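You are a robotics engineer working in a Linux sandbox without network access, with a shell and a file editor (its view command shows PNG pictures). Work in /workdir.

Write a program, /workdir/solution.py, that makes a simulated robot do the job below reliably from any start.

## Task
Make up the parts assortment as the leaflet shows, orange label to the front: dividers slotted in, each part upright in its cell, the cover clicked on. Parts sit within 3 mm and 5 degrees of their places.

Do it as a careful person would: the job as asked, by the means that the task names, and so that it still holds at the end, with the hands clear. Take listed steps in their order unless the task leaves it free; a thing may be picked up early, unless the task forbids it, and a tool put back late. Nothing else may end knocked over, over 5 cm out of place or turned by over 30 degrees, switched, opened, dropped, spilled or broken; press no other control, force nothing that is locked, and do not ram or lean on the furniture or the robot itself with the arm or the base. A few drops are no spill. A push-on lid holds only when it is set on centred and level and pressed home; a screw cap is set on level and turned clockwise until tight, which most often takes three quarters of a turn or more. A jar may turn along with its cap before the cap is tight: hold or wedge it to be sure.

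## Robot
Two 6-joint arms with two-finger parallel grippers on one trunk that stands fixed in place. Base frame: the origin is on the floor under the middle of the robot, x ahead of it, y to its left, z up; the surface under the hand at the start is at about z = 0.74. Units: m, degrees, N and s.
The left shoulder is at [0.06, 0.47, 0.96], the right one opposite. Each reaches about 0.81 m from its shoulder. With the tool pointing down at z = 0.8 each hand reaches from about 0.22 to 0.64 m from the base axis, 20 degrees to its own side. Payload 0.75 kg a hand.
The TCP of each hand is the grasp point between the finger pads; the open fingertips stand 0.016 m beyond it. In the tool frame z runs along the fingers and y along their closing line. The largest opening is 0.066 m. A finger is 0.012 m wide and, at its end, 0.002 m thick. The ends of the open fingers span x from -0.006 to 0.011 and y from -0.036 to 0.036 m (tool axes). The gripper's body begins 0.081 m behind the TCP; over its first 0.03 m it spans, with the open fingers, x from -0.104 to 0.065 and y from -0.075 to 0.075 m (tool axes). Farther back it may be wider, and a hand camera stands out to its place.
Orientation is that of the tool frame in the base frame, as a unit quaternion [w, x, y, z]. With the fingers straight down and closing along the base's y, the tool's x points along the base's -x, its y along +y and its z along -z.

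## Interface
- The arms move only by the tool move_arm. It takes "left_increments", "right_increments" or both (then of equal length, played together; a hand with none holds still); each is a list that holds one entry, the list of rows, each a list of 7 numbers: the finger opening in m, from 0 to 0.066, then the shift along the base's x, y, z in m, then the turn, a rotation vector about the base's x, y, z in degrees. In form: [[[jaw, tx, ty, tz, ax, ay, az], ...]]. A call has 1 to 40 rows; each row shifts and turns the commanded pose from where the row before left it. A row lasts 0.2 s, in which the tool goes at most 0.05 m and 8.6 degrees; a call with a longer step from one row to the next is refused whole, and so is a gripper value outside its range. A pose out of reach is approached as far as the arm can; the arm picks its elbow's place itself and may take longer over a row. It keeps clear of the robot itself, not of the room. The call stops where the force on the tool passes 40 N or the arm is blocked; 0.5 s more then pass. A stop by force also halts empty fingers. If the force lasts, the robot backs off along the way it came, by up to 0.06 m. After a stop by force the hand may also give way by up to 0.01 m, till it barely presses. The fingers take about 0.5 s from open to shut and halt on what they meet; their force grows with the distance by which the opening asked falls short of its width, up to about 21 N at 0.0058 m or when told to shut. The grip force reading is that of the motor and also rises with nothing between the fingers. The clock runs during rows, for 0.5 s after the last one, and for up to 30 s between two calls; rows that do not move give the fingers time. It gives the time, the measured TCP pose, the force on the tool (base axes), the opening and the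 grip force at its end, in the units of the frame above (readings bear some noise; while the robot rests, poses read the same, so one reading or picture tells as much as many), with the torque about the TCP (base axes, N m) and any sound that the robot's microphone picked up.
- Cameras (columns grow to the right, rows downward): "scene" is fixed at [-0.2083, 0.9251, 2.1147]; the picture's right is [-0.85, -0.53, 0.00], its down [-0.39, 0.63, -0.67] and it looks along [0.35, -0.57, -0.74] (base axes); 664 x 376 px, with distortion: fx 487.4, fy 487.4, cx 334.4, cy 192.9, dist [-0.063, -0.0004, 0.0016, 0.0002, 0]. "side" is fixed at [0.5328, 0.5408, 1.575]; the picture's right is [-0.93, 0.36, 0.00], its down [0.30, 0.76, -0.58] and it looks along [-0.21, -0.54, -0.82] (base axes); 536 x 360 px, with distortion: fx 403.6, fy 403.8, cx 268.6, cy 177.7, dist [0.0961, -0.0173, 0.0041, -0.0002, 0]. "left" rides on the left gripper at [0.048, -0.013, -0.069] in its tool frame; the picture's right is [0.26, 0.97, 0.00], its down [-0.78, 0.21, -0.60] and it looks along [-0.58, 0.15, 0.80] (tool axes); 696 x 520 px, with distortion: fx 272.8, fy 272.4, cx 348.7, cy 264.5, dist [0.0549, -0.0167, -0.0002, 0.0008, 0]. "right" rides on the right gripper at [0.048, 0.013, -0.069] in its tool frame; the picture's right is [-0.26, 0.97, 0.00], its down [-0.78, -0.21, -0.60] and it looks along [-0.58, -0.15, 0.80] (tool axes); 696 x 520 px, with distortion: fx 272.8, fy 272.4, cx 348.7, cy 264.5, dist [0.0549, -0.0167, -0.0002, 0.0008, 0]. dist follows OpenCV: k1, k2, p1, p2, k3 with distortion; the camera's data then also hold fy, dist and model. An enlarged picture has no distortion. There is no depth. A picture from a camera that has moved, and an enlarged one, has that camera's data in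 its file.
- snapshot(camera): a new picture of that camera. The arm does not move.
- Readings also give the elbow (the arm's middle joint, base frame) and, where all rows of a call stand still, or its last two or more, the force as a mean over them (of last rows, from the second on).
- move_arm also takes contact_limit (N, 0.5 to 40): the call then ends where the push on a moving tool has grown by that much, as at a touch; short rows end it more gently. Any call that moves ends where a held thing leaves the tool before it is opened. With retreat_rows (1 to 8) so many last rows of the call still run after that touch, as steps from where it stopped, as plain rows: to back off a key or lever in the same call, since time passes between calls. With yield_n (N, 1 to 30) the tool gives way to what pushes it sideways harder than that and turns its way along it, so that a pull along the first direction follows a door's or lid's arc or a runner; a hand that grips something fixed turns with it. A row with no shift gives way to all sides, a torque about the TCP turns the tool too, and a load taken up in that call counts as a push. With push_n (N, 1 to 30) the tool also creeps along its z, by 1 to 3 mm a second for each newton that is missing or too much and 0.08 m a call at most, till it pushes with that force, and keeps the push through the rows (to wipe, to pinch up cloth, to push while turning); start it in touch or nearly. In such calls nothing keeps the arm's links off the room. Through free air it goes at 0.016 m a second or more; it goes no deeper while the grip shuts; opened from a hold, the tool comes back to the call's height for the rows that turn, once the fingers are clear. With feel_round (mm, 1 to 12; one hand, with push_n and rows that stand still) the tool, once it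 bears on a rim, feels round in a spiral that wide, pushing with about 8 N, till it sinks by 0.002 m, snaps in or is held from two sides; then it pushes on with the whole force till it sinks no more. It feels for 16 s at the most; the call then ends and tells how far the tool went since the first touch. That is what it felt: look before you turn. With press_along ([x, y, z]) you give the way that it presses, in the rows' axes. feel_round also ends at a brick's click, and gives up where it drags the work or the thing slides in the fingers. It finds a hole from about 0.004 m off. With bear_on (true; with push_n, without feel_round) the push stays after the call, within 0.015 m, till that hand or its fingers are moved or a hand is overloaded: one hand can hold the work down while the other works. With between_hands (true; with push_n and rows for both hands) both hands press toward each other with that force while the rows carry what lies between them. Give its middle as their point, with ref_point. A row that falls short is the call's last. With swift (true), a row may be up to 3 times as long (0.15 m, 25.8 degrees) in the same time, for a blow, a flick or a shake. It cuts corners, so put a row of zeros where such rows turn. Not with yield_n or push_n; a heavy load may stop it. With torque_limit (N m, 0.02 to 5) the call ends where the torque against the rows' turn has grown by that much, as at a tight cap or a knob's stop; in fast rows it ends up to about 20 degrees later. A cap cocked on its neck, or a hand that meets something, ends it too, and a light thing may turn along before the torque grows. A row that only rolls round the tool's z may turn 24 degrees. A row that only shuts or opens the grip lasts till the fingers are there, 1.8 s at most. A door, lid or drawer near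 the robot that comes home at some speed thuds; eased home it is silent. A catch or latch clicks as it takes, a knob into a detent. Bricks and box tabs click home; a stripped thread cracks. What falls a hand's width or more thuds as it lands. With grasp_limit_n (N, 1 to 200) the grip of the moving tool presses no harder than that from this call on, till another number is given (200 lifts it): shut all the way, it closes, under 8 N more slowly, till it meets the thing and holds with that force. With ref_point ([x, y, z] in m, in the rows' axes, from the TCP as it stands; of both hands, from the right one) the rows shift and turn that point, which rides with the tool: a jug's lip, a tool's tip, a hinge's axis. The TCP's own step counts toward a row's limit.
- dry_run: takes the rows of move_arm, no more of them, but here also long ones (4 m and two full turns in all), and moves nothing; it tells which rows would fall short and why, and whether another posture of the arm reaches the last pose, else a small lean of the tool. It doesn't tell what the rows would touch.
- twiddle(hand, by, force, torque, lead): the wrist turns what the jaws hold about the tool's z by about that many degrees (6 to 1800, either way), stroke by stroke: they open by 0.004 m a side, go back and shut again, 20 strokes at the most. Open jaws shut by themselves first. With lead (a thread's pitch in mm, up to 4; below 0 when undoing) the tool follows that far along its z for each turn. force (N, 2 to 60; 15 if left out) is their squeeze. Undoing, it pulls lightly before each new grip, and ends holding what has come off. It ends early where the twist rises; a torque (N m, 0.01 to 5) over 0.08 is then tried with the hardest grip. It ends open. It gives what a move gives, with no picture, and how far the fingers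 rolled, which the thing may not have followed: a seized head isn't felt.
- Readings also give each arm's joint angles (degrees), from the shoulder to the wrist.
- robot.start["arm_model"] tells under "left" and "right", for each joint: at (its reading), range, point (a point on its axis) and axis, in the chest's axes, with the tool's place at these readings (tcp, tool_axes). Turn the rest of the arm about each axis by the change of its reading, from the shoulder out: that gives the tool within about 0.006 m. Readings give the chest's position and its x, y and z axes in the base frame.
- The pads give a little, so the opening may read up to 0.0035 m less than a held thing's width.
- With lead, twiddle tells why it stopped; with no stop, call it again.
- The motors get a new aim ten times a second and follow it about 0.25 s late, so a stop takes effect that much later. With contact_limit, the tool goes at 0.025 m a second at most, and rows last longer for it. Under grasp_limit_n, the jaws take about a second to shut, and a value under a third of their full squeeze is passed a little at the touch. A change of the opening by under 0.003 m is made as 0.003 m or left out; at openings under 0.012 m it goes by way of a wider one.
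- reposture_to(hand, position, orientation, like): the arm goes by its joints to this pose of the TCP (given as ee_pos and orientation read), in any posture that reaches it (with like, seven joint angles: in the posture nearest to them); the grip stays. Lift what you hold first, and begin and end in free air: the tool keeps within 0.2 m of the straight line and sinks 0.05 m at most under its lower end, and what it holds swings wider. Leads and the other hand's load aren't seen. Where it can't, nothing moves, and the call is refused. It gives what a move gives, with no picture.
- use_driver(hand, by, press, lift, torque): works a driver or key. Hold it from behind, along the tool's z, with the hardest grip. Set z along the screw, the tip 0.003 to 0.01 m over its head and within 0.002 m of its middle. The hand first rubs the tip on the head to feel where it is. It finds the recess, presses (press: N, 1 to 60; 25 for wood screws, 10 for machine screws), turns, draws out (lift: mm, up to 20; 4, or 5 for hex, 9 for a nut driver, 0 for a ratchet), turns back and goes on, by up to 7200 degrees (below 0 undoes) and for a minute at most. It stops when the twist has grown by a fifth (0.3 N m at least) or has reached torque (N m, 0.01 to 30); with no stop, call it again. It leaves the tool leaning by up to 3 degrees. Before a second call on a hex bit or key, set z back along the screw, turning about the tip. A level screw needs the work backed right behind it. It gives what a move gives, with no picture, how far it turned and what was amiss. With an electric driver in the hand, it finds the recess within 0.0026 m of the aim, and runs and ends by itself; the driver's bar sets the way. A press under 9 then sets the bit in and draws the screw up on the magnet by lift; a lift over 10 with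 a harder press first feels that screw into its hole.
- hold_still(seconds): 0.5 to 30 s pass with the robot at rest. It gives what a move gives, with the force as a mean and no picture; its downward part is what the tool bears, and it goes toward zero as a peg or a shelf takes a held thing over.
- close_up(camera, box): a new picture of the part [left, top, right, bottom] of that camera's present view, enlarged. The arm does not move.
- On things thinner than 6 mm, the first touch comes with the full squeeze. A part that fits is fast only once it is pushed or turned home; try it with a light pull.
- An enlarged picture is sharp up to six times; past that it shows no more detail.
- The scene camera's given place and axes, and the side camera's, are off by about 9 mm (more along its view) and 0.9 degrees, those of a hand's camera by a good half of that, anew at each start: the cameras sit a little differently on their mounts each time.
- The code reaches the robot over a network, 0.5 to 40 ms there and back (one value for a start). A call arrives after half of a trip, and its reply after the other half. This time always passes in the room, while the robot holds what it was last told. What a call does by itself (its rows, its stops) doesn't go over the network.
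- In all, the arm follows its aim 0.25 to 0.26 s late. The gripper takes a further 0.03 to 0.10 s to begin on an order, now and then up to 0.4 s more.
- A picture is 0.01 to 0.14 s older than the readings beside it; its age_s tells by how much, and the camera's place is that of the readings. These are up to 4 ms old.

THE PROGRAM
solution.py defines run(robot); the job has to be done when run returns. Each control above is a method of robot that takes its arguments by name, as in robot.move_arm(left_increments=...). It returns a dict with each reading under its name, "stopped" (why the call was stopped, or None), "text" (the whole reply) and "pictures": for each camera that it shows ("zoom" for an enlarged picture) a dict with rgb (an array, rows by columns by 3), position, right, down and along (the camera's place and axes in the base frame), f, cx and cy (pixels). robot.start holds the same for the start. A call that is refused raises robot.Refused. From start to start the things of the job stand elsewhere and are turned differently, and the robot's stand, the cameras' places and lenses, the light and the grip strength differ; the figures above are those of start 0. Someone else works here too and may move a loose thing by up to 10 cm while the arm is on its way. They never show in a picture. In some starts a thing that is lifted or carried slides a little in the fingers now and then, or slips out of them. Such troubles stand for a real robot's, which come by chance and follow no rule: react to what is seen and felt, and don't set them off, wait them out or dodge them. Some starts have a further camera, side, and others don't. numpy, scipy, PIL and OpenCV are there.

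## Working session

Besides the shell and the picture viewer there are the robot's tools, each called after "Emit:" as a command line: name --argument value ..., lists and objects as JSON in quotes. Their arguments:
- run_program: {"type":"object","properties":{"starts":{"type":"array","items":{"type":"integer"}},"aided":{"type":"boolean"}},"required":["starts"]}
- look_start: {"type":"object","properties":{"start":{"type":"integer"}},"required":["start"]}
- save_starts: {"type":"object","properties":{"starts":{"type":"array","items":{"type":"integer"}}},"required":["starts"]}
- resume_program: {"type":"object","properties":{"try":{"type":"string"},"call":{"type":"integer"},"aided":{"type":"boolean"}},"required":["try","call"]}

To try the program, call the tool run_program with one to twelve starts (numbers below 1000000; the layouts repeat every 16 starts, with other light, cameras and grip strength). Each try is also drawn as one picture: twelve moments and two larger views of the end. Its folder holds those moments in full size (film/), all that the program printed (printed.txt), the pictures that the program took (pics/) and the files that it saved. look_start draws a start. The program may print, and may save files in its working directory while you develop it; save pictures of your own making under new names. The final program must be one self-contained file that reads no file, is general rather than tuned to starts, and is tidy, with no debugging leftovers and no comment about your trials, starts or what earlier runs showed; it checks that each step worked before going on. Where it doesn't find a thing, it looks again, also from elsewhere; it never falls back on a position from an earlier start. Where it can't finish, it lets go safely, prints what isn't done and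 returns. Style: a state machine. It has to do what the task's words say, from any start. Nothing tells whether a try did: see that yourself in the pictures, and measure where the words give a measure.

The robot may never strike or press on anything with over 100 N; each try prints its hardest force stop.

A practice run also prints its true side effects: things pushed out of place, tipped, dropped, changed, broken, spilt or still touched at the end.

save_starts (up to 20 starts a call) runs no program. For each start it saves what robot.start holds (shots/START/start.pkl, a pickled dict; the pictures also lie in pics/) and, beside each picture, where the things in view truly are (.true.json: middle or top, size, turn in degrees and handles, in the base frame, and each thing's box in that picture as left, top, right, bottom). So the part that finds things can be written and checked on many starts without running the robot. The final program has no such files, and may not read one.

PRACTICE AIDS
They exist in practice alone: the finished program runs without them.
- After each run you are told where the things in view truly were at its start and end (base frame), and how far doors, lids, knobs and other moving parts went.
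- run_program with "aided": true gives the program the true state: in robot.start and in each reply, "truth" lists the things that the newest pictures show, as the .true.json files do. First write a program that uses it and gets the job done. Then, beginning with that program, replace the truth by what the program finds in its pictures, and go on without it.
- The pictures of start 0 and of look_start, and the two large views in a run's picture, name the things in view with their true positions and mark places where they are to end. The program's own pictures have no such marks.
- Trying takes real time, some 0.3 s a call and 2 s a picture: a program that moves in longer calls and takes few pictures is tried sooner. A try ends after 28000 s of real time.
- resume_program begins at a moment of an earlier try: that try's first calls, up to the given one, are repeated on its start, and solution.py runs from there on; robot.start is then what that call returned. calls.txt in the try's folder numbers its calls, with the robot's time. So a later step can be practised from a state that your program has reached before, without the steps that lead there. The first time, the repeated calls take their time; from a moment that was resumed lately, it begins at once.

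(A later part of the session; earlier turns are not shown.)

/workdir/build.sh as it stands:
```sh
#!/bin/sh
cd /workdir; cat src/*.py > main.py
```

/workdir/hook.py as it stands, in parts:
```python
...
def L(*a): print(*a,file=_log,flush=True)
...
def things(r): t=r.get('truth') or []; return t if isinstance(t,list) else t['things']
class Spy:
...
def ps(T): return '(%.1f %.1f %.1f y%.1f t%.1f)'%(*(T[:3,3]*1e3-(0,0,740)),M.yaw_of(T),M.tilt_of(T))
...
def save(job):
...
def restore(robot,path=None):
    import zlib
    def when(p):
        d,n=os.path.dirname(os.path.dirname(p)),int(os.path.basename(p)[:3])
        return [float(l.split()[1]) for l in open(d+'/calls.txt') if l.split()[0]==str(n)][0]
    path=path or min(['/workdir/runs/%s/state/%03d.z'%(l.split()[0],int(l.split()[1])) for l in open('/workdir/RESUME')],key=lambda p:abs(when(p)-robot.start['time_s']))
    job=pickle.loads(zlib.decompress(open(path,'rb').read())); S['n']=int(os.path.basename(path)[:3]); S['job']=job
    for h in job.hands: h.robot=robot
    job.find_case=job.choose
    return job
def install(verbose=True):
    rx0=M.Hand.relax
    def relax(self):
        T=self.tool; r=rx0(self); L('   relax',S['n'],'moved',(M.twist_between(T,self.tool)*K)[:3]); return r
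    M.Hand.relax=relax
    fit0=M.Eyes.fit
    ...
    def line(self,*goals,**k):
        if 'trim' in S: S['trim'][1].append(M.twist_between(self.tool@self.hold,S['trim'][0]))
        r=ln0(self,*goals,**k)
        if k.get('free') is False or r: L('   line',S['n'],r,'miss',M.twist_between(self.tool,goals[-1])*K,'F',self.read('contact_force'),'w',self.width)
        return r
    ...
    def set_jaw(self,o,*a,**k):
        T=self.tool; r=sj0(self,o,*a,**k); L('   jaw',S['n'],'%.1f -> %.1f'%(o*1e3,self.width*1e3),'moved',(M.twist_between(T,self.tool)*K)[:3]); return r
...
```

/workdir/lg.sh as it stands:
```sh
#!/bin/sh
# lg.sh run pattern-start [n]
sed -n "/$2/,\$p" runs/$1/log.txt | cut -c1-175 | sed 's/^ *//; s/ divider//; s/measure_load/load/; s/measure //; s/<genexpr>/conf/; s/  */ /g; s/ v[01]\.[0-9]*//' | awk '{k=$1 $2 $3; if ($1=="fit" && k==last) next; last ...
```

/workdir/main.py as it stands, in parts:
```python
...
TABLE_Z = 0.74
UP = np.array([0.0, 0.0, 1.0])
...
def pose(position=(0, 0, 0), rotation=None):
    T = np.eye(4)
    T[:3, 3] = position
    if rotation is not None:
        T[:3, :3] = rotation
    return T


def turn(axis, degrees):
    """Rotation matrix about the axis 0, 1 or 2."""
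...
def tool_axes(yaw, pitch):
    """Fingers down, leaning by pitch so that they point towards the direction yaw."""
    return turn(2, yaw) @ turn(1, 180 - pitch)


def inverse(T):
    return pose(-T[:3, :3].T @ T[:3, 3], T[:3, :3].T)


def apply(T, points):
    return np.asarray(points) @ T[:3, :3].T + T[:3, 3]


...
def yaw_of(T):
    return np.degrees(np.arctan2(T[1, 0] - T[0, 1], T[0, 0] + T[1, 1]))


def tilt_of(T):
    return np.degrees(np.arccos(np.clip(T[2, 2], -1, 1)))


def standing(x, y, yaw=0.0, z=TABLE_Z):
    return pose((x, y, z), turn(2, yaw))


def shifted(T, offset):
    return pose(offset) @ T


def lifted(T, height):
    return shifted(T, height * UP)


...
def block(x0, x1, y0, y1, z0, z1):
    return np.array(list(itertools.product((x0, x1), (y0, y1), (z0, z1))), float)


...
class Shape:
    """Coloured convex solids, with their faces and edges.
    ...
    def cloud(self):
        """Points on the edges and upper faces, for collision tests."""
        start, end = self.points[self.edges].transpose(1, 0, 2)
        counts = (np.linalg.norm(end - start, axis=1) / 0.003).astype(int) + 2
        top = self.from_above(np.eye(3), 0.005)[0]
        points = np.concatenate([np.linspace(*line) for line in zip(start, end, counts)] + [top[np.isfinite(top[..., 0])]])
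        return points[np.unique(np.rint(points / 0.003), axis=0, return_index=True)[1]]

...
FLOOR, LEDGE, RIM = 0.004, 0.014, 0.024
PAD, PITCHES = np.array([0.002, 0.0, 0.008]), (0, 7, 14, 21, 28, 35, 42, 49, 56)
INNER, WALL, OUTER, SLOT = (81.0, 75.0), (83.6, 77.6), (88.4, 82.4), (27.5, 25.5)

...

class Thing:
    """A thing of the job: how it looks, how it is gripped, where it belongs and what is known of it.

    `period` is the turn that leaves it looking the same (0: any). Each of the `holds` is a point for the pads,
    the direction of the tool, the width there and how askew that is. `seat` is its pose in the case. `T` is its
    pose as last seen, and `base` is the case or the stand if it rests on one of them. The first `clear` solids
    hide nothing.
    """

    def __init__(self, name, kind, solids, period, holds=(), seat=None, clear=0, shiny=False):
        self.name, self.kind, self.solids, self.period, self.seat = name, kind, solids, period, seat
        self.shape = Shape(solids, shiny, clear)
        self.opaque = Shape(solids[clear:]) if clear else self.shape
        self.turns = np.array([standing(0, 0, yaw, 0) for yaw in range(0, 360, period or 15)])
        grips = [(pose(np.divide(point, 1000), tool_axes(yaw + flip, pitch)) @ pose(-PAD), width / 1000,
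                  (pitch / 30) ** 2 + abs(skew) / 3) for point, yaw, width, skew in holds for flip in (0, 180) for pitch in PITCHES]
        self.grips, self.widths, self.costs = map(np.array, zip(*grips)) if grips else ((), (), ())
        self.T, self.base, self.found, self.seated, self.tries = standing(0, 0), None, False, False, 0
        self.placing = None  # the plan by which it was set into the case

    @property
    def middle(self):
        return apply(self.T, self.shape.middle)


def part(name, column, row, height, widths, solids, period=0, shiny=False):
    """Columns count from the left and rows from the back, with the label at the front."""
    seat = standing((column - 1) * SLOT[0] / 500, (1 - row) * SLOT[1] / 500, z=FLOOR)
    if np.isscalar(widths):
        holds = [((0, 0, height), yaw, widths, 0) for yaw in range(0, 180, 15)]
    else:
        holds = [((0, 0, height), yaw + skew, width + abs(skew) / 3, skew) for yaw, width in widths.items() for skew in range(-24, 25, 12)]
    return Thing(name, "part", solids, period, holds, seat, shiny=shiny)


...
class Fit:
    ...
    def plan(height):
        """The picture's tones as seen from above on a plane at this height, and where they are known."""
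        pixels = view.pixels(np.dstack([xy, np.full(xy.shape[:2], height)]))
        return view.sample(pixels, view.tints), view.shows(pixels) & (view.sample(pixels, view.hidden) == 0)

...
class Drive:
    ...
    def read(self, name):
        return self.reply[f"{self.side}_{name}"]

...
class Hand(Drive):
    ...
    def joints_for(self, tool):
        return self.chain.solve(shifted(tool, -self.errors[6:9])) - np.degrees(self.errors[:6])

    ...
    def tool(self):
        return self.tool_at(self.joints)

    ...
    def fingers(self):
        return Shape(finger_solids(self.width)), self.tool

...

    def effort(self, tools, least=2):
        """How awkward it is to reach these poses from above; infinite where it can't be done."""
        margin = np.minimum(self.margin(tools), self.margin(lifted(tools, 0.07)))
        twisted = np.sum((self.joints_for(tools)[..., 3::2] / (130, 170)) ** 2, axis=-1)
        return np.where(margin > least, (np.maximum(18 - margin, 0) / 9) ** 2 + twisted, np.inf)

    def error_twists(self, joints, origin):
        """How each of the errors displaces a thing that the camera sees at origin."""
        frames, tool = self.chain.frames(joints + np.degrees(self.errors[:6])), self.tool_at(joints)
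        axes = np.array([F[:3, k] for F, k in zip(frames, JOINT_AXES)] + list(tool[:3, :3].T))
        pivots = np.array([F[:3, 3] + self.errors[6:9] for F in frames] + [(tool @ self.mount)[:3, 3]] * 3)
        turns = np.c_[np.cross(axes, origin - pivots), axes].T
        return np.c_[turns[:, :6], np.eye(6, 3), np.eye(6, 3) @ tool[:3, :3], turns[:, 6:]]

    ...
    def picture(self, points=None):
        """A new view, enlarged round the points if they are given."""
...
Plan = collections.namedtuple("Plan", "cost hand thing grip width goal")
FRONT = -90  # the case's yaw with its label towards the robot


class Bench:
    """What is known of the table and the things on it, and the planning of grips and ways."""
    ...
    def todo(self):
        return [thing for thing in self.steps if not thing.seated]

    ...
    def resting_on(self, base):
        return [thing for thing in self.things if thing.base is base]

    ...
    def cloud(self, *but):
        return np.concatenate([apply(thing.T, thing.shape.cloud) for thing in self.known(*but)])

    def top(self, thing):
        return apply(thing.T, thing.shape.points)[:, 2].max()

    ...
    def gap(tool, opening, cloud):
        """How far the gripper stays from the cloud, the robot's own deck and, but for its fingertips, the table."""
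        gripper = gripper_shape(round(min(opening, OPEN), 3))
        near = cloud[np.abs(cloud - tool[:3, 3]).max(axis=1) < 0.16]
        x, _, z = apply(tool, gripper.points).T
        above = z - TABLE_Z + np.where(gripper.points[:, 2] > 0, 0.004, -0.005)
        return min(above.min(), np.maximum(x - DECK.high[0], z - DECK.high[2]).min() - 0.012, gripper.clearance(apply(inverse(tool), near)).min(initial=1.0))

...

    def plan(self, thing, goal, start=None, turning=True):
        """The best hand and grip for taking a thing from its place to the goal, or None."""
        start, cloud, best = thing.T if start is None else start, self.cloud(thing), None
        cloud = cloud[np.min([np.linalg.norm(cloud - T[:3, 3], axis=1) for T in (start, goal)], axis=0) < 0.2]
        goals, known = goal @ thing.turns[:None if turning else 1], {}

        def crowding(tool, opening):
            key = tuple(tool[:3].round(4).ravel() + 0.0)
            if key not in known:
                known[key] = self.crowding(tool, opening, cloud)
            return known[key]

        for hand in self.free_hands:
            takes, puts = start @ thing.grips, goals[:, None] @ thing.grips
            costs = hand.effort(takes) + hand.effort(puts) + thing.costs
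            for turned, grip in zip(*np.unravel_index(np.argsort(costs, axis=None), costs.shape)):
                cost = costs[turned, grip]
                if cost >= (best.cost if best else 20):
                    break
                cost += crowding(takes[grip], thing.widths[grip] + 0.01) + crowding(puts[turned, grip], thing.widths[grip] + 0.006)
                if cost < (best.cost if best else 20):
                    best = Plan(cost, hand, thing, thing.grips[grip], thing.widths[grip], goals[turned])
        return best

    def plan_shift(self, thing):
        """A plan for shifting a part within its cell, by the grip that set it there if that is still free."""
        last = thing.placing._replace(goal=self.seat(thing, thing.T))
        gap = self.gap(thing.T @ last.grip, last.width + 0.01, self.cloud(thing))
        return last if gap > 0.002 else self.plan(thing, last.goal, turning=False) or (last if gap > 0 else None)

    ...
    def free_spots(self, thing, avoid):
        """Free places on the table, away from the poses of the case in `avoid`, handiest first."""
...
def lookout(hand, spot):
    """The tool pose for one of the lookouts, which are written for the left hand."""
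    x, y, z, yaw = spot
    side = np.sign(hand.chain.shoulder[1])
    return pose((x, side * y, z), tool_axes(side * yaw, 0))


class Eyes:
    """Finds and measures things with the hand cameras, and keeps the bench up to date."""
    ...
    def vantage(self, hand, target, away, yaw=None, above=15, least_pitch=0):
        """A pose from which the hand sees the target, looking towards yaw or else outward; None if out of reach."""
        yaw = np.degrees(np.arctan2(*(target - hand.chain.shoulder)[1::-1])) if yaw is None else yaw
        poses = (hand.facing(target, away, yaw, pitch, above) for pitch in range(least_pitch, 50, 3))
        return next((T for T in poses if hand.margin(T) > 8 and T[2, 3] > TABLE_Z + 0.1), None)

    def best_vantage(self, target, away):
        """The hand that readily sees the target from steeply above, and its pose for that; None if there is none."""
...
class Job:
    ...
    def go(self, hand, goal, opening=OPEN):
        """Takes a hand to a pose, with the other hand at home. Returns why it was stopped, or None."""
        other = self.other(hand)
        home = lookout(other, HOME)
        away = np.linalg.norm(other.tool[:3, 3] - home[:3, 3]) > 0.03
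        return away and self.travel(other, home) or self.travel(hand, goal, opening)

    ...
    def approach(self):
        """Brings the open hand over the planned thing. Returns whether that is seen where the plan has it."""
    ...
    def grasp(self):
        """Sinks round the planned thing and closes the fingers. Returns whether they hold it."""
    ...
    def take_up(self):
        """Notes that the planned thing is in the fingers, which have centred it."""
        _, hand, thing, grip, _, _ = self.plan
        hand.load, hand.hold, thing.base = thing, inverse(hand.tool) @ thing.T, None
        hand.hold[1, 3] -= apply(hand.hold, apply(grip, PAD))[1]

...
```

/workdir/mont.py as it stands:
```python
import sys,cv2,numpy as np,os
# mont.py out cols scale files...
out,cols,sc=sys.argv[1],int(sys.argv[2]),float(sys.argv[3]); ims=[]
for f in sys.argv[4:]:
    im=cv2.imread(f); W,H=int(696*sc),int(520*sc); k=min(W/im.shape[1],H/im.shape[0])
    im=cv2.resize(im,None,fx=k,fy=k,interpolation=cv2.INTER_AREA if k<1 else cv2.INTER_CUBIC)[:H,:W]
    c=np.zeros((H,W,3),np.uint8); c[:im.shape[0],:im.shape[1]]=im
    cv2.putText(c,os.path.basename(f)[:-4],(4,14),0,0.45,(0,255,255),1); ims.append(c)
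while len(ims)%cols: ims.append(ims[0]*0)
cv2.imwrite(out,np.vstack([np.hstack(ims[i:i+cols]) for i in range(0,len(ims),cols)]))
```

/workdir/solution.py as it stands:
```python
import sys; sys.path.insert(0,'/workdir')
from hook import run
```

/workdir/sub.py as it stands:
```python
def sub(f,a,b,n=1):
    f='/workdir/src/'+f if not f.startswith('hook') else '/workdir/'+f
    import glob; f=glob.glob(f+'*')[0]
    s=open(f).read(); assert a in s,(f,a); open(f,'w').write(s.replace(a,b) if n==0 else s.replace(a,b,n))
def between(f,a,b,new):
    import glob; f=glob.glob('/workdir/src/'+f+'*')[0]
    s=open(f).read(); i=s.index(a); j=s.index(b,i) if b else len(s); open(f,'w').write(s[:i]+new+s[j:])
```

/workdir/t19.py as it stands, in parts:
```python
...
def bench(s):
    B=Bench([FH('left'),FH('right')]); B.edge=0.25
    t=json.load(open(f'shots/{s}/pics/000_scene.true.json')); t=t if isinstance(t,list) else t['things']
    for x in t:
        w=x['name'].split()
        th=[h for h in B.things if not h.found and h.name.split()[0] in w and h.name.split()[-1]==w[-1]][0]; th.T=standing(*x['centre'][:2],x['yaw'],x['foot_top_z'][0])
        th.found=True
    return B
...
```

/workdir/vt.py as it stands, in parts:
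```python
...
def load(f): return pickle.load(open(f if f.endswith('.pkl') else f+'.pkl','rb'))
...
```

View /workdir/runs/035_start46/film.png

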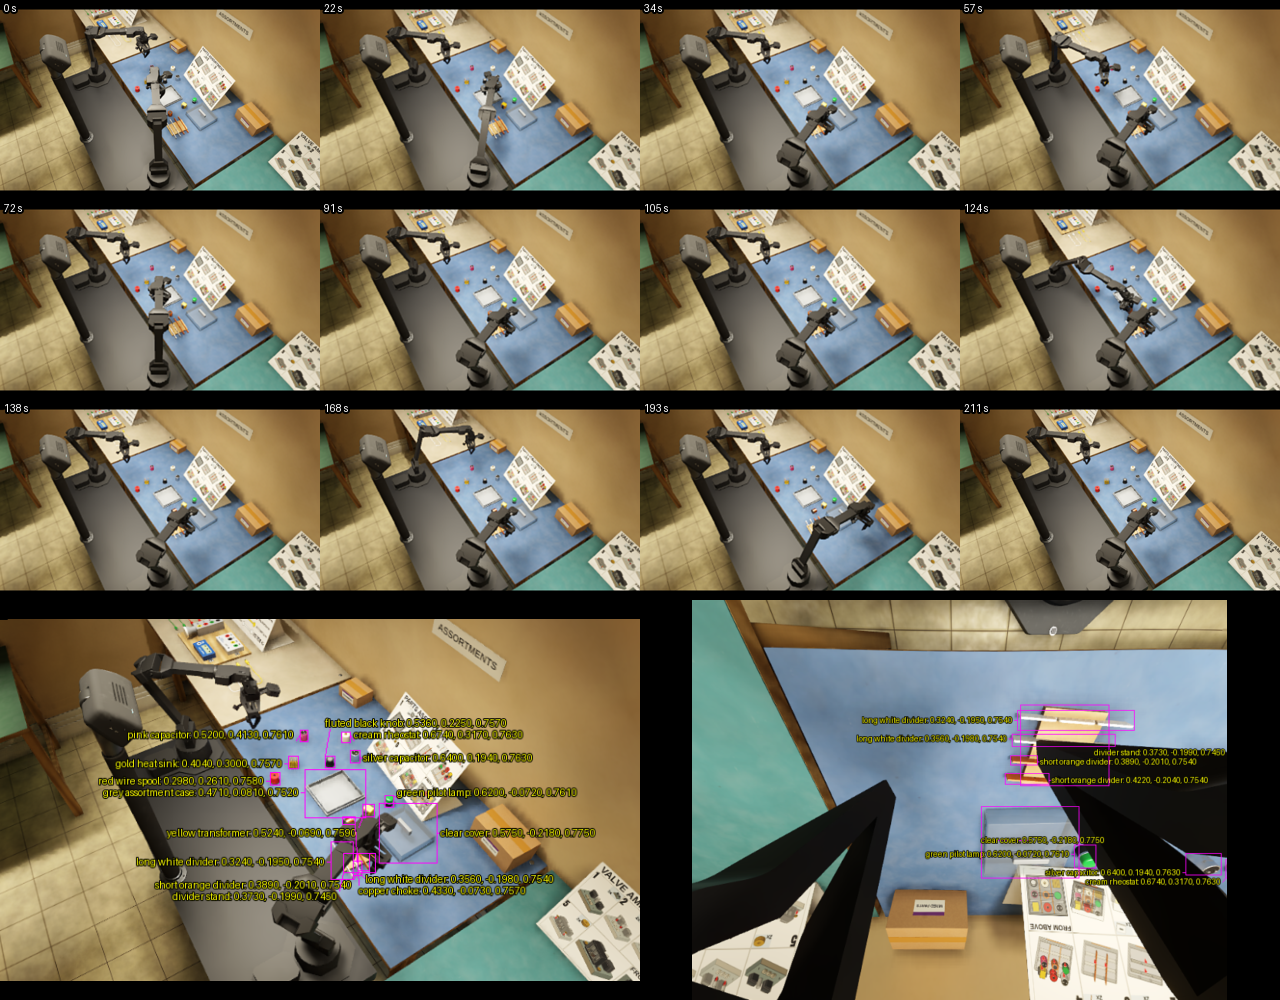

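```bash
cd /workdir && ls runs/035_start46/pics | grep png | tail -32 | tr '\n' ' '; sed -n '78,95p' runs/035_start46/calls.txt | cut -c1-100; ls runs/035_start46/state runs/035_start45/state
```

```text
061_zoom.png 062_zoom.png 066_left.png 067_zoom.png 070_left.png 074_right.png 075_zoom.png 078_right.png 079_zoom.png 084_zoom.png 086_zoom.png 097_zoom.png 104_left.png 107_left.png 109_left.png 113_right.png 115_right.png 119_left.png 122_left.png 124_left.png 126_left.png 129_left.png 132_right.png 135_right.png 137_right.png 138_zoom.png 140_right.png 141_zoom.png 144_right.png 147_scene.png 148_left.png 149_right.png 78 123.6 s move_arm
79 123.6 s close_up
80 126.0 s move_arm
81 127.0 s move_arm
82 128.5 s move_arm
83 130.5 s move_arm
84 133.0 s move_arm
85 133.0 s snapshot
86 138.2 s move_arm
87 138.2 s snapshot
88 143.0 s move_arm
89 143.0 s snapshot
90 147.6 s move_arm
91 149.3 s move_arm
92 149.4 s snapshot
93 154.0 s move_arm
94 154.0 s snapshot
95 158.6 s move_arm
runs/035_start45/state:
064.z
079.z
105.z
144.z
172.z
197.z

runs/035_start46/state:
065.z
```

```bash
cd /workdir && P=runs/035_start46/pics; python3 mont.py my/m.png 2 0.9 $P/097_zoom.png $P/104_left.png $P/137_right.png $P/138_zoom.png
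```

```text
(no output)
```

View /workdir/my/m.png

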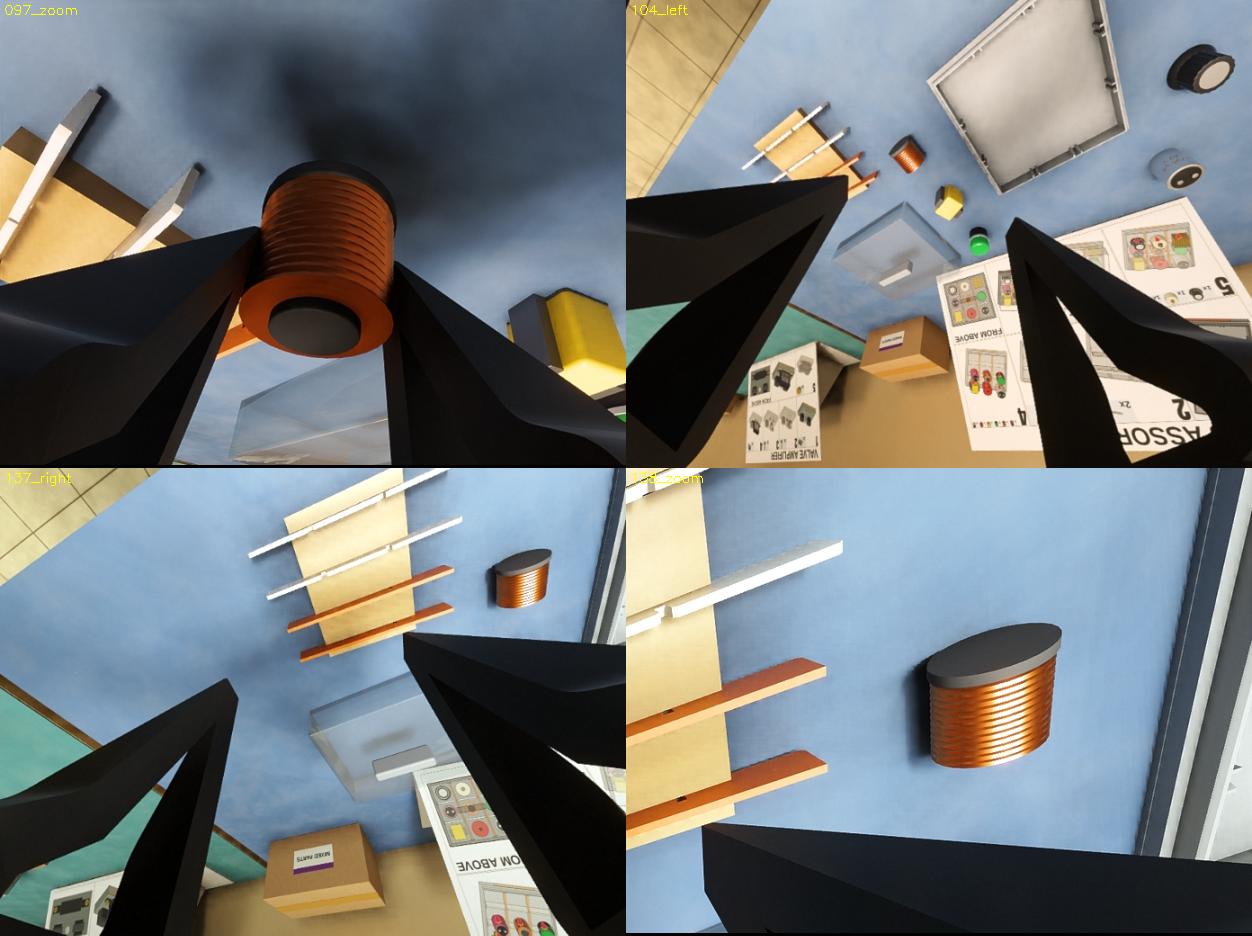

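```bash
cd /workdir && for d in runs/035_*; do echo $d $(grep -E '!!|lost|search|withdraw|ADJUST|give_up' $d/log.txt | sed -E 's/stopped in row [0-9]+ \((l|r)[a-z]+ hand\): the held thing left the tool.*/SLIP/; s/ADJUST [0-9]+ t[0-9]+ ([a-z]+).*/A:\1/; s/ t[0-9]+$//' | grep -v snap | cut -c1-50 | tr '\n' '|'); done
cat > t40.py <<'E'
import pickle,zlib,sys,numpy as np,main as M
np.set_printoptions(precision=3,suppress=True,linewidth=200)
job=pickle.loads(zlib.decompress(open('runs/035_start45/state/197.z','rb').read())); b=job.bench
for t in b.things: print(t.name,t.T[:3,3],round(M.yaw_of(t.T)),t.found)
th=b.todo[0]; cloud=b.cloud(th)
for h in b.hands:
    e=h.effort(th.T@th.grips)
    for k in np.flatnonzero(np.isfinite(e)):
        T=th.T@th.grips[k]; print(h.side,'pitch %.0f'%(180-M.tilt_of(T)),'yaw %.0f'%np.degrees(np.arctan2(T[1,2],T[0,2])),'e %.1f c %.1f'%(e[k],th.costs[k]),'gap %.1f'%(1e3*b.gap(T,th.widths[k]+0.01,cloud)))
E
python3 t40.py
```

```text
runs/035_start40 search 52| withdraw 426|A:black|
runs/035_start41 search 45| search 80| search 128|
runs/035_start42 search 55|A:pink|
runs/035_start43 search 49|A:red|A:red|A:red| search 340|A:cream|
runs/035_start44 search 55|A:red|A:red|A:silver|
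runs/035_start45 search 51| give_up 197|
runs/035_start46 search 52| !! 80 SLIP| lost 80| search 83| give_up 118|
runs/035_start47 search 53|A:gold| search 606|
runs/035_start48 search 50|A:yellow| search 476|
runs/035_start49 search 56|A:red|A:red|
runs/035_start50 search 49|A:pink|
runs/035_start51 search 49|
case [ 0.346 -0.034  0.74 ] -90 True
stand [ 0.358 -0.289  0.742] -102 True
white divider [ 0.371 -0.035  0.744] -90 True
white divider [ 0.32  -0.034  0.744] -90 True
orange divider [ 0.345 -0.062  0.744] 180 True
orange divider [ 0.346 -0.007  0.744] 180 True
yellow transformer [ 0.624 -0.002  0.736] 24 True
red spool [0.537 0.117 0.74 ] 1 True
silver capacitor [0.404 0.336 0.738] -119 True
pink capacitor [0.55  0.217 0.741] -15 True
copper choke [0.353 0.263 0.741] 0 True
green lamp [0.406 0.199 0.739] 0 True
gold heat sink [0.425 0.106 0.739] 122 True
cream rheostat [0.505 0.293 0.741] 1 True
black knob [0.616 0.124 0.741] 2 True
cover [ 0.546 -0.351  0.741] -1 True
```

```bash
cd /workdir && python3 - <<'E'
import pickle,json,glob,numpy as np
s=pickle.load(open('shots/13/start.pkl','rb'))
m=s['arm_model']['left']
print({k:(v if k!='joints' else [j['range'] for j in v]) for k,v in m.items()} if isinstance(m,dict) else m)
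for n in range(16):
    ts={}
    for f in glob.glob(f'shots/{n}/pics/*.true.json'):
        d=json.load(open(f)); d=d if isinstance(d,list) else d['things']
        for t in d: ts[t['name']+str(np.round(t['centre'],2))]=t
    r=sorted((round(min(np.hypot(t['centre'][0]-.06,t['centre'][1]-y) for y in(.47,-.47)),3),t['name'].split()[0],t['centre'][:2]) for t in ts.values())[::-1][:2]
    print(n,r)
E
sh lg.sh 035_start40 'lower 41' 22;  sh lg.sh 035_start43 'ADJUST' 45 | cut -c1-150
```

```text
{'at': [39.84, 4.61, 0.0, 89.35, -0.01, 87.28, 39.64], 'range': [[-175.0, 175.0], [-104.0, 70.0], [0.0, 0.0], [2.0, 178.0], [-175.0, 175.0], [-105.0, 126.0], [-175.0, 175.0]], 'point': [[0.06, 0.47, -0.048], [0.06, 0.47, 0.0], [0.06, 0.47, 0.0], [0.1241, 0.4165, 0.2942], [0.2773, 0.2887, 0.2804], [0.3539, 0.2248, 0.2735], [0.3522, 0.2262, 0.1688]], 'axis': [[0.0, 0.0, -1.0], [0.6407, 0.7678, 0.0], [0.0, 0.0, 0.0], [0.6407, 0.7678, 0.0], [-0.766, 0.6391, 0.0691], [0.6407, 0.7678, 0.0001], [0.0165, -0.014, 0.9998]], 'slides': [False, False, False, False, False, False, False], 'tcp': [0.3507, 0.2276, 0.0738], 'tool_axes': [[-0.9999, 0.0027, 0.0158], [0.0029, 0.9999, 0.0139], [-0.0158, 0.014, -0.9998]]}
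0 [(np.float64(0.676), 'cream', [0.618, -0.088]), (np.float64(0.643), 'green', [0.659, 0.236])]
1 [(np.float64(0.687), 'copper', [0.629, -0.085]), (np.float64(0.653), 'red', [0.605, 0.111])]
2 [(np.float64(0.674), 'red', [0.572, -0.032]), (np.float64(0.609), 'green', [0.625, 0.244])]
3 [(np.float64(0.678), 'red', [0.578, -0.032]), (np.float64(0.644), 'fluted', [0.588, 0.101])]
4 [(np.float64(0.668), 'grey', [0.561, -0.028]), (np.float64(0.571), 'pink', [0.517, 0.128])]
5 [(np.float64(0.686), 'cream', [0.716, 0.27]), (np.float64(0.64), 'fluted', [0.624, 0.168])]
6 [(np.float64(0.719), 'gold', [0.727, 0.202]), (np.float64(0.687), 'silver', [0.564, 0.003])]
7 [(np.float64(0.693), 'silver', [0.745, 0.364]), (np.float64(0.644), 'grey', [0.545, 0.047])]
8 [(np.float64(0.686), 'fluted', [0.571, -0.012]), (np.float64(0.633), 'red', [0.562, 0.084])]
9 [(np.float64(0.625), 'pink', [0.54, 0.07]), (np.float64(0.613), 'copper', [0.594, 0.168])]
10 [(np.float64(0.667), 'yellow', [0.567, 0.036]), (np.float64(0.604), 'fluted', [0.621, 0.246])]
11 [(np.float64(0.717), 'fluted', [0.612, -0.013]), (np.float64(0.646), 'cream', [0.616, 0.141])]
12 [(np.float64(0.645), 'red', [0.55, 0.05]), (np.float64(0.613), 'cream', [0.656, 0.325])]
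13 [(np.float64(0.727), 'yellow', [0.614, 0.0]), (np.float64(0.651), 'fluted', [0.612, 0.125])]
14 [(np.float64(0.687), 'green', [0.62, -0.072]), (np.float64(0.642), 'silver', [0.64, 0.194])]
15 [(np.float64(0.719), 'yellow', [0.632, 0.034]), (np.float64(0.705), 'green', [0.699, 0.172])]
ADJUST 286 t468 red spool left pitch 6 cost 1.2 (391.5 -3.3 3.6 y-14.5 t0.7) -> (390.5 -1.1 3.5 y-14.5 t0.2)
fit 288 case e0.85 c0.63 n526 OK (339.4 -1.3 -0.5 y-89.6 t0.2) d [-0.14 0.24 -0.54 -0.22 0. -0.13]
fit 289 red spool e0.85 c0.82 n304 OK (391.3 -3.2 3.5 y-14.6 t0.8) d [ 0.01 -0.04 -0.01 0.05 -0.2 0. ]
settle 290 True [-0.2 0.0 -0.0|-0.4]
jaw 291 0.0 -> 34.7 moved [-0.28 -0.29 0.03]
trim 299 True [0.3 2.9 0.0] [0.9 0.4 0.2] [0.9 -0.9 0.2] [-1.6 1.3 -0.4] [0.1 -1.7 0.5] [0.5 2.0 0.0] [0.5 -2.1 0.1] [-0.3 0.1 -0.2]
release 299 t485
jaw 300 43.7 -> 43.7 moved [-0.3 -0.5 0.31]
fit 303 case e0.82 c0.74 n531 OK (339.4 -1.5 -0.6 y-89.5 t0.1) d [ 0.02 -0.15 -0.64 -0.04 -0.1 0.15]
fit 304 red spool e0.86 c0.87 n302 OK (392.1 -1.4 3.7 y-14.5 t0.7) d [ 1.71 -0.37 0.22 -0.34 -0.36 -0. ]
CHECK red spool False [ 1.7 -0.4 0.2 -0.3 -0.6 0. ]
ADJUST 304 t490 red spool left pitch 6 cost 1.2 (392.1 -1.4 3.7 y-14.5 t0.7) -> (390.4 -1.0 3.4 y-14.5 t0.1)
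fit 306 case e0.85 c0.64 n524 OK (339.3 -1.2 -0.4 y-89.6 t0.2) d [-0.1 0.28 -0.38 -0.18 0.01 -0.11]
fit 307 red spool e0.85 c0.83 n292 OK (392.0 -1.3 4.0 y-14.6 t0.8) d [-0.08 -0.04 0.16 0.08 -0.17 -0. ]
settle 309 True [-0.4 2.3 -1.3|-0.1] [0.6 -1.0 0.6|0.3]
jaw 310 0.0 -> 34.7 moved [-0.09 -1.4 0.14]
trim 321 True [-1.5 1.3 -0.9] [0.4 -1.2 -1.9] [1.3 2.6 -1.6] [-0.4 -1.1 -1.4] [-1.3 0.9 -1.3] [1.6 0.4 -0.9] [0.8 -1.1 -1.3] [-0.3 -1.2 -1.4] [-1.2 0.
release 321 t509
jaw 322 43.7 -> 43.7 moved [ 0.68 -0.4 0.09]
fit 325 case e0.81 c0.73 n520 OK (339.4 -1.6 -0.7 y-89.5 t0.2) d [ 0.03 -0.39 -0.68 -0.12 -0.15 0.1 ]
fit 326 red spool e0.86 c0.87 n294 OK (391.5 -3.5 3.7 y-14.5 t0.7) d [ 1.26 -2.32 0.05 -0.35 -0.26 -0. ]
CHECK red spool False [ 1.2 -2.4 0.2 -0.3 -0.4 0. ]
ADJUST 326 t515 red spool left pitch 6 cost 1.2 (391.5 -3.5 3.7 y-14.5 t0.7) -> (390.3 -1.1 3.5 y-14.5 t0.2)
fit 328 case e0.85 c0.62 n517 OK (339.3 -1.2 -0.5 y-89.6 t0.2) d [-0.02 0.41 -0.48 -0.17 -0.02 -0.14]
fit 329 red spool e0.85 c0.81 n311 OK (391.6 -3.3 3.7 y-14.6 t0.8) d [ 0.12 -0.06 -0.08 0.01 -0.19 0. ]
settle 330 True [-0.5 1.3 -0.6|-0.2]
jaw 331 0.0 -> 34.7 moved [-0.09 -0.2 -0.29]
trim 333 True [-0.2 2.3 -0.6] [0.4 -0.2 -0.4]
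release 333 t523
jaw 334 43.7 -> 43.7 moved [0.49 0.5 0.07]
fit 337 case e0.81 c0.74 n536 OK (339.7 -1.2 -0.5 y-89.5 t0.1) d [ 0.33 0.01 -0.46 -0.03 -0.12 0.16]
fit 338 red spool e0.85 c0.87 n297 OK (391.4 -0.5 3.9 y-14.5 t0.7) d [ 0.61 0.25 0.34 -0.29 -0.36 -0. ]
CHECK red spool True [ 0.7 0.2 0.3 -0.3 -0.6 0. ]
PICK 338 t529 silver capacitor left pitch 7 cost 0.7 (341.2 208.2 -2.8 y109.0 t0.0) -> (390.2 54.3 3.6 y90.5 t0.1)
fit 340 silver capacitor e0.01 c0.28 n312 BAD (331.0 201.7 -0.5 y109.0 t0.1) d [-10.17 -6.48 -0.52 0.04 -0.07 0.05]
search 340 t532
fit 343 conf silver capacitor e0.94 c0.74 n247 OK (289.7 272.5 -0.8 y113.6 t0.1) d [ 1.71 -0.49 -0.79 0.04 -0.09 -6.39]
PICK 343 t536 silver capacitor left pitch 0 cost 0.7 (289.7 272.5 -0.8 y113.6 t0.1) -> (390.2 54.3 3.6 y90.5 t0.1)
fit 345 silver capacitor e0.88 c0.77 n315 OK (290.8 273.2 -0.1 y113.3 t0.0) d [ 1.07 0.64 -0.12 -0. -0.04 -0.28]
fit 347 silver capacitor e0.87 c0.50 n297 OK (291.3 273.5 -0.1 y113.4 t0.2) d [ 0.51 0.35 -0.09 0.03 -0.21 0.08]
settle 347 True [-0.4 -0.8 -0.9|0.1]
jaw 348 0.0 -> 33.3 moved [0.5 0.1 0.1]
settle 349 True [0.0 0.0 35.0|0.0] [-0.1 1.7 -1.5|-0.2]
fit 350 load silver capacitor e0.82 c0.40 n312 OK (291.7 272.9 36.2 y113.7 t0.2) d [-0.35 0.12 -0.28 0.14 0.29 0.01]
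carry 350 t547
```

```bash
cd /workdir
cat > p1.py <<'E'
from sub import *
sub('10','''def shifted(T, offset):''','''def resting(shape, rotation, x, y, floor=TABLE_Z):
    """The pose of the turned shape with its middle over x and y and its lowest point on the floor."""
    middle = rotation @ shape.middle
    return pose((x - middle[0], y - middle[1], floor - np.min(shape.points @ rotation[2])), rotation)


def shifted(T, offset):''')
sub('20','''PAD, PITCHES = np.array([0.002, 0.0, 0.008]), (0, 7, 14, 21, 28, 35, 42, 49, 56)
''','''PAD = np.array([0.002, 0.0, 0.008])  # where the fingers grip, in the tool frame
''')
between('20','class Thing:','def part(','''def grips_for(holds, pitches):
    """Tool poses for the holds, the widths there and what they cost. Flat grips may stop short, to reach farther."""
    grips = [(pose(np.divide(point, 1000), tool_axes(yaw + flip, pitch)) @ pose(-PAD - short * UP), width / 1000,
              (pitch / 30) ** 2 + abs(skew) / 3 + 500 * short)
             for point, yaw, width, skew in holds for flip in (0, 180) for pitch in pitches
             for short in ((0, 0.005) if 45 < pitch < 60 and width > 20 else (0,))]
    return [np.array(column) for column in zip(*grips)] or ((), (), ())


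class Thing:
    """A thing of the job: how it looks, how it is gripped, where it belongs and what is known of it.

    `period` is the turn that leaves it looking the same (0: any). Each of the `holds` is a point for the pads,
    the direction of the tool, the width there and how askew that is. `seat` is its pose in the case. `T` is its
    pose as last seen, and `base` is the case or the stand if it rests on one of them. The first `clear` solids
    hide nothing.
    """

    def __init__(self, name, kind, solids, period, holds=(), seat=None, clear=0, shiny=False):
        self.name, self.kind, self.solids, self.period, self.seat = name, kind, solids, period, seat
        self.shape = Shape(solids, shiny, clear)
        self.opaque = Shape(solids[clear:]) if clear else self.shape
        self.turns = np.array([standing(0, 0, yaw, 0) for yaw in range(0, 360, period or 15)])
        self.grips, self.widths, self.costs = grips_for(holds, range(0, 57, 7))
        self.all_round = grips_for([hold for hold in holds if not hold[3]], range(-126, 127, 7))[:2]
        self.T, self.base, self.found, self.seated, self.tries = standing(0, 0), None, False, False, 0
        self.upset = False  # whether it lies otherwise than upright on the table or in its place
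        self.placing = None  # the plan by which it was set into the case

    @property
    def middle(self):
        return apply(self.T, self.shape.middle)

    def attitudes(self, tilt):
        """Rotations that tilt the thing by so much, in all directions and about all its sides."""
        rolls = range(0, self.period or 1, 90 if tilt == 90 else 45 if tilt else 30)
        headings = range(0, 360 if tilt else 1, 30)
        return [turn(2, heading) @ turn(1, tilt) @ turn(2, roll) for heading in headings for roll in rolls]

    def grips_at(self, T):
        """The grips for the thing at this pose, the widths there and what they cost."""
        if tilt_of(T) < 8:
            return self.grips, self.widths, self.costs
        grips, widths = self.all_round
        slope, rise = np.degrees(np.arcsin((T @ grips)[:, 2, 1:3].T.clip(-1, 1)))
        keep = (rise < -33) & (np.abs(slope) < 25)
        return grips[keep], widths[keep], (((rise + 90) / 45) ** 2 + (slope / 10) ** 2)[keep]


''')
sub('20','for skew in range(-24, 25, 12)]','for skew in range(-36, 37, 12)]')
between('50','    def effort(','    def error_twists','''    def effort(self, tools, least=0.3):
        """How awkward it is to reach these poses from above; infinite where it can't be done."""
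        margin = np.minimum(self.margin(tools), self.margin(lifted(tools, 0.07)))
        tight = (np.maximum(18 - margin, 0) / 9) ** 2 + 2 * np.maximum(2.5 - margin, 0)
        twisted = np.sum((self.joints_for(tools)[..., 3::2] / (130, 170)) ** 2, axis=-1)
        return np.where((margin > least) & (tools[..., 2, 2] < -0.47), tight + twisted, np.inf)

''')
between('60','    def plan(self','    def plan_shift','''    def plan(self, thing, goal, start=None, turning=True):
        """The best hand and grip for taking a thing from its place to the goal, or None."""
        start, cloud, best = thing.T if start is None else start, self.cloud(thing), None
        cloud = cloud[np.min([np.linalg.norm(cloud - T[:3, 3], axis=1) for T in (start, goal)], axis=0) < 0.2]
        grips, widths, grip_costs = thing.grips_at(start)
        goals, known = goal @ thing.turns[:None if turning else 1], {}

        def crowding(tool, opening):
            key = tuple(tool[:3].round(4).ravel() + 0.0)
            if key not in known:
                known[key] = self.crowding(tool, opening, cloud)
            return known[key]

        for hand in self.free_hands:
            takes, puts = start @ grips, goals[:, None] @ grips
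            costs = hand.effort(takes) + hand.effort(puts) + grip_costs
            for turned, grip in zip(*np.unravel_index(np.argsort(costs, axis=None), costs.shape)):
                cost, width = costs[turned, grip], widths[grip]
                if cost >= (best.cost if best else WORST):
                    break
                cost += crowding(takes[grip], width + 0.01)
                cost += crowding(puts[turned, grip], width + 0.006) if np.isfinite(cost) else 0
                if cost < (best.cost if best else WORST):
                    best = Plan(cost, hand, thing, grips[grip], width, goals[turned])
        return best

''')
sub('60','''FRONT = -90  # the case's yaw with its label towards the robot
''','''FRONT = -90  # the case's yaw with its label towards the robot
WORST = 30  # the cost of the most awkward plan that is still tried
''')
E
python3 p1.py && sh build.sh && cat > ex6.py <<'E'
# drop the remaining parts (tilted on the table, upright over the case), then take pictures of them
import hook,pickle,os,json
from hook import M,L,np,things
def shot(w): return dict(rgb=w.rgb,f=w.focal[0],fy=w.focal[1],cx=w.centre[0],cy=w.centre[1],position=w.camera[:3,3],right=w.camera[:3,0],down=w.camera[:3,1],along=w.camera[:3,2],tool=w.fingers[1])
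def entry(robot):
    job=hook.restore(robot); b=job.bench; rng=np.random.default_rng(int(robot.start['time_s']*10)); out=[]
    parts=[t for t in b.todo if t.kind=='part']; rng.shuffle(parts); oncase=0
    for k,th in enumerate(parts):
        over=k%3==1
        if over: goal=b.case.T@M.standing(*rng.uniform(-.06,.06,2),rng.uniform(0,360),0.06); goal[2,3]=max(b.top(t) for t in b.resting_on(b.case))+0.016
        else:
            sp=b.free_spots(th,[]); sp=sp[int(rng.integers(min(40,len(sp))))]; goal=M.standing(*sp,rng.uniform(0,360),0.80)
        job.plan=b.plan(th,goal); 
        if not job.plan: continue
        h=job.plan.hand; goal=job.plan.goal
        if not (job.approach() and job.grasp()): continue
        job.take_up(); h.line(M.lifted(h.tool,0.04)); tool=goal@M.inverse(h.hold)
        if not over:
            for a in rng.permutation([-55,55,-45,45]):
                T=tool@M.pose(M.PAD,M.turn(1,a))@M.pose(-M.PAD)
                if h.margin(T)>3 and b.gap(T,0.06,b.cloud(th))>0.005: tool=T; break
        job.go(h,tool); last=th.T.copy(); h.set_jaw(0.066,rows=8); h.load=None; h.line(M.lifted(h.tool,0.04))
        tt=[t for t in things(robot.snapshot(camera='scene'))+things(robot.snapshot(camera=h.side)) if th.name.split()[-1] in t['name'] and (th.name.split()[0] in t['name'])]
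        L('DROP',th.name,over,hook.ps(last),tt[:1])
        th.T=last; th.found=False; rec=dict(name=th.name,over=over,last=last,truth=tt[:1],world=[(t.name,t.T,t.found,t.base and t.base.name) for t in b.things],edge=b.edge,views=[])
        c=np.array(tt[0]['centre']) if tt else th.middle
        v=job.eyes.best_vantage(np.r_[th.middle[:2],0.77],0.27)
        if v: job.go(*v); rec['wide']=shot(v[0].picture())
        for h2 in b.hands:
            for away in (0.18,0.22):
                T=job.eyes.vantage(h2,c+rng.normal(0,.004,3),away)
                if T is not None:
                    job.go(h2,T); rec['views'].append((shot(h2.picture()),shot(h2.picture(c+M.block(-.045,.045,-.045,.045,-.03,.03))))); break
        out.append(rec); th.T=M.pose(c-th.shape.middle); th.found=True; th.base=b.case if over else None
        pickle.dump(out,open('drops.pkl','wb'))
    for rec in out: th=[t for t in parts if t.name==rec['name']][0]; th.T=rec['last']; th.found=False; th.base=None
    job.go(b.hands[0],M.lookout(b.hands[0],M.HOME)); hook.save(job)
def run(robot): hook.run(robot,entry)
E
python3 - <<'E'
import re
s=open('/workdir/hook.py').read()
s=s.replace("    for h in job.hands: h.robot=robot\n","""    for h in job.hands: h.robot=robot
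    fresh=M.Bench(job.hands)
    for old,new in zip(job.bench.things,fresh.things):
        for k,v in vars(new).items():
            if k not in vars(old) or k in('grips','widths','costs','all_round','shape','opaque','solids'): setattr(old,k,v)
    for old,new in((job.bench,fresh),(job.eyes,M.Eyes(job.bench))):
        for k,v in vars(new).items(): vars(old).setdefault(k,v)
""")
open('/workdir/hook.py','w').write(s)
E
for s in 40 41 42 44 47 49 50 51; do echo $s $(grep -E '^PICK' runs/035_start$s/log.txt | awk '{print $2":"$4}' | tr '\n' ' '); done
```

```text
40 94:white 126:white 154:orange 182:orange 208:yellow 235:red 261:silver 285:pink 314:copper 339:green 361:gold 385:cream 410:black 489:cover
41 58:gold 99:white 132:white 177:white 206:orange 235:orange 276:yellow 295:yellow 315:red 337:silver 361:pink 388:copper 411:green 438:gold 462:cream 486:black 535:cover
42 69:green 88:gold 118:white 145:white 176:orange 206:orange 232:yellow 253:yellow 280:red 300:silver 324:pink 367:copper 390:green 410:gold 430:cream 452:black 501:cover
44 67:yellow 106:white 131:white 158:orange 184:orange 209:yellow 237:red 296:silver 332:pink 357:copper 379:green 405:gold 430:cream 451:black 504:cover
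47 66:black 96:white 170:white 198:orange 227:orange 256:yellow 278:yellow 294:yellow 309:yellow 329:red 353:silver 373:pink 401:copper 430:green 464:gold 498:cream 518:cream 545:black 603:cover 609:cover
49 69:yellow 89:pink 106:black 136:white 172:white 202:orange 234:orange 262:yellow 280:yellow 307:red 359:silver 387:pink 408:copper 435:green 459:gold 481:cream 512:black 563:cover
50 73:white 114:white 143:orange 171:orange 198:yellow 215:yellow 244:red 269:silver 294:pink 336:copper 362:green 388:gold 411:cream 435:black 484:cover
51 78:white 108:white 139:orange 168:orange 199:yellow 220:yellow 248:red 278:silver 305:pink 329:copper 354:green 376:gold 397:cream 417:black 468:cover
```

```bash
cd /workdir && python3 - <<'E'
s=open('ex6.py').read()
s=s.replace("    job=hook.restore(robot); b=job.bench;","""    job=M.Job(robot); st=job.find_case; n=4+int(robot.start['left_ee_pos'][0]*1e4)%3
    while st and not (st==job.choose and sum(t.seated for t in job.bench.steps)>=n): st=st()
    b=job.bench;""")
open('ex6.py','w').write(s)
E
printf "import sys; sys.path.insert(0,'/workdir')\nfrom ex6 import run\n" > solution.py
```

```text
(no output)
```

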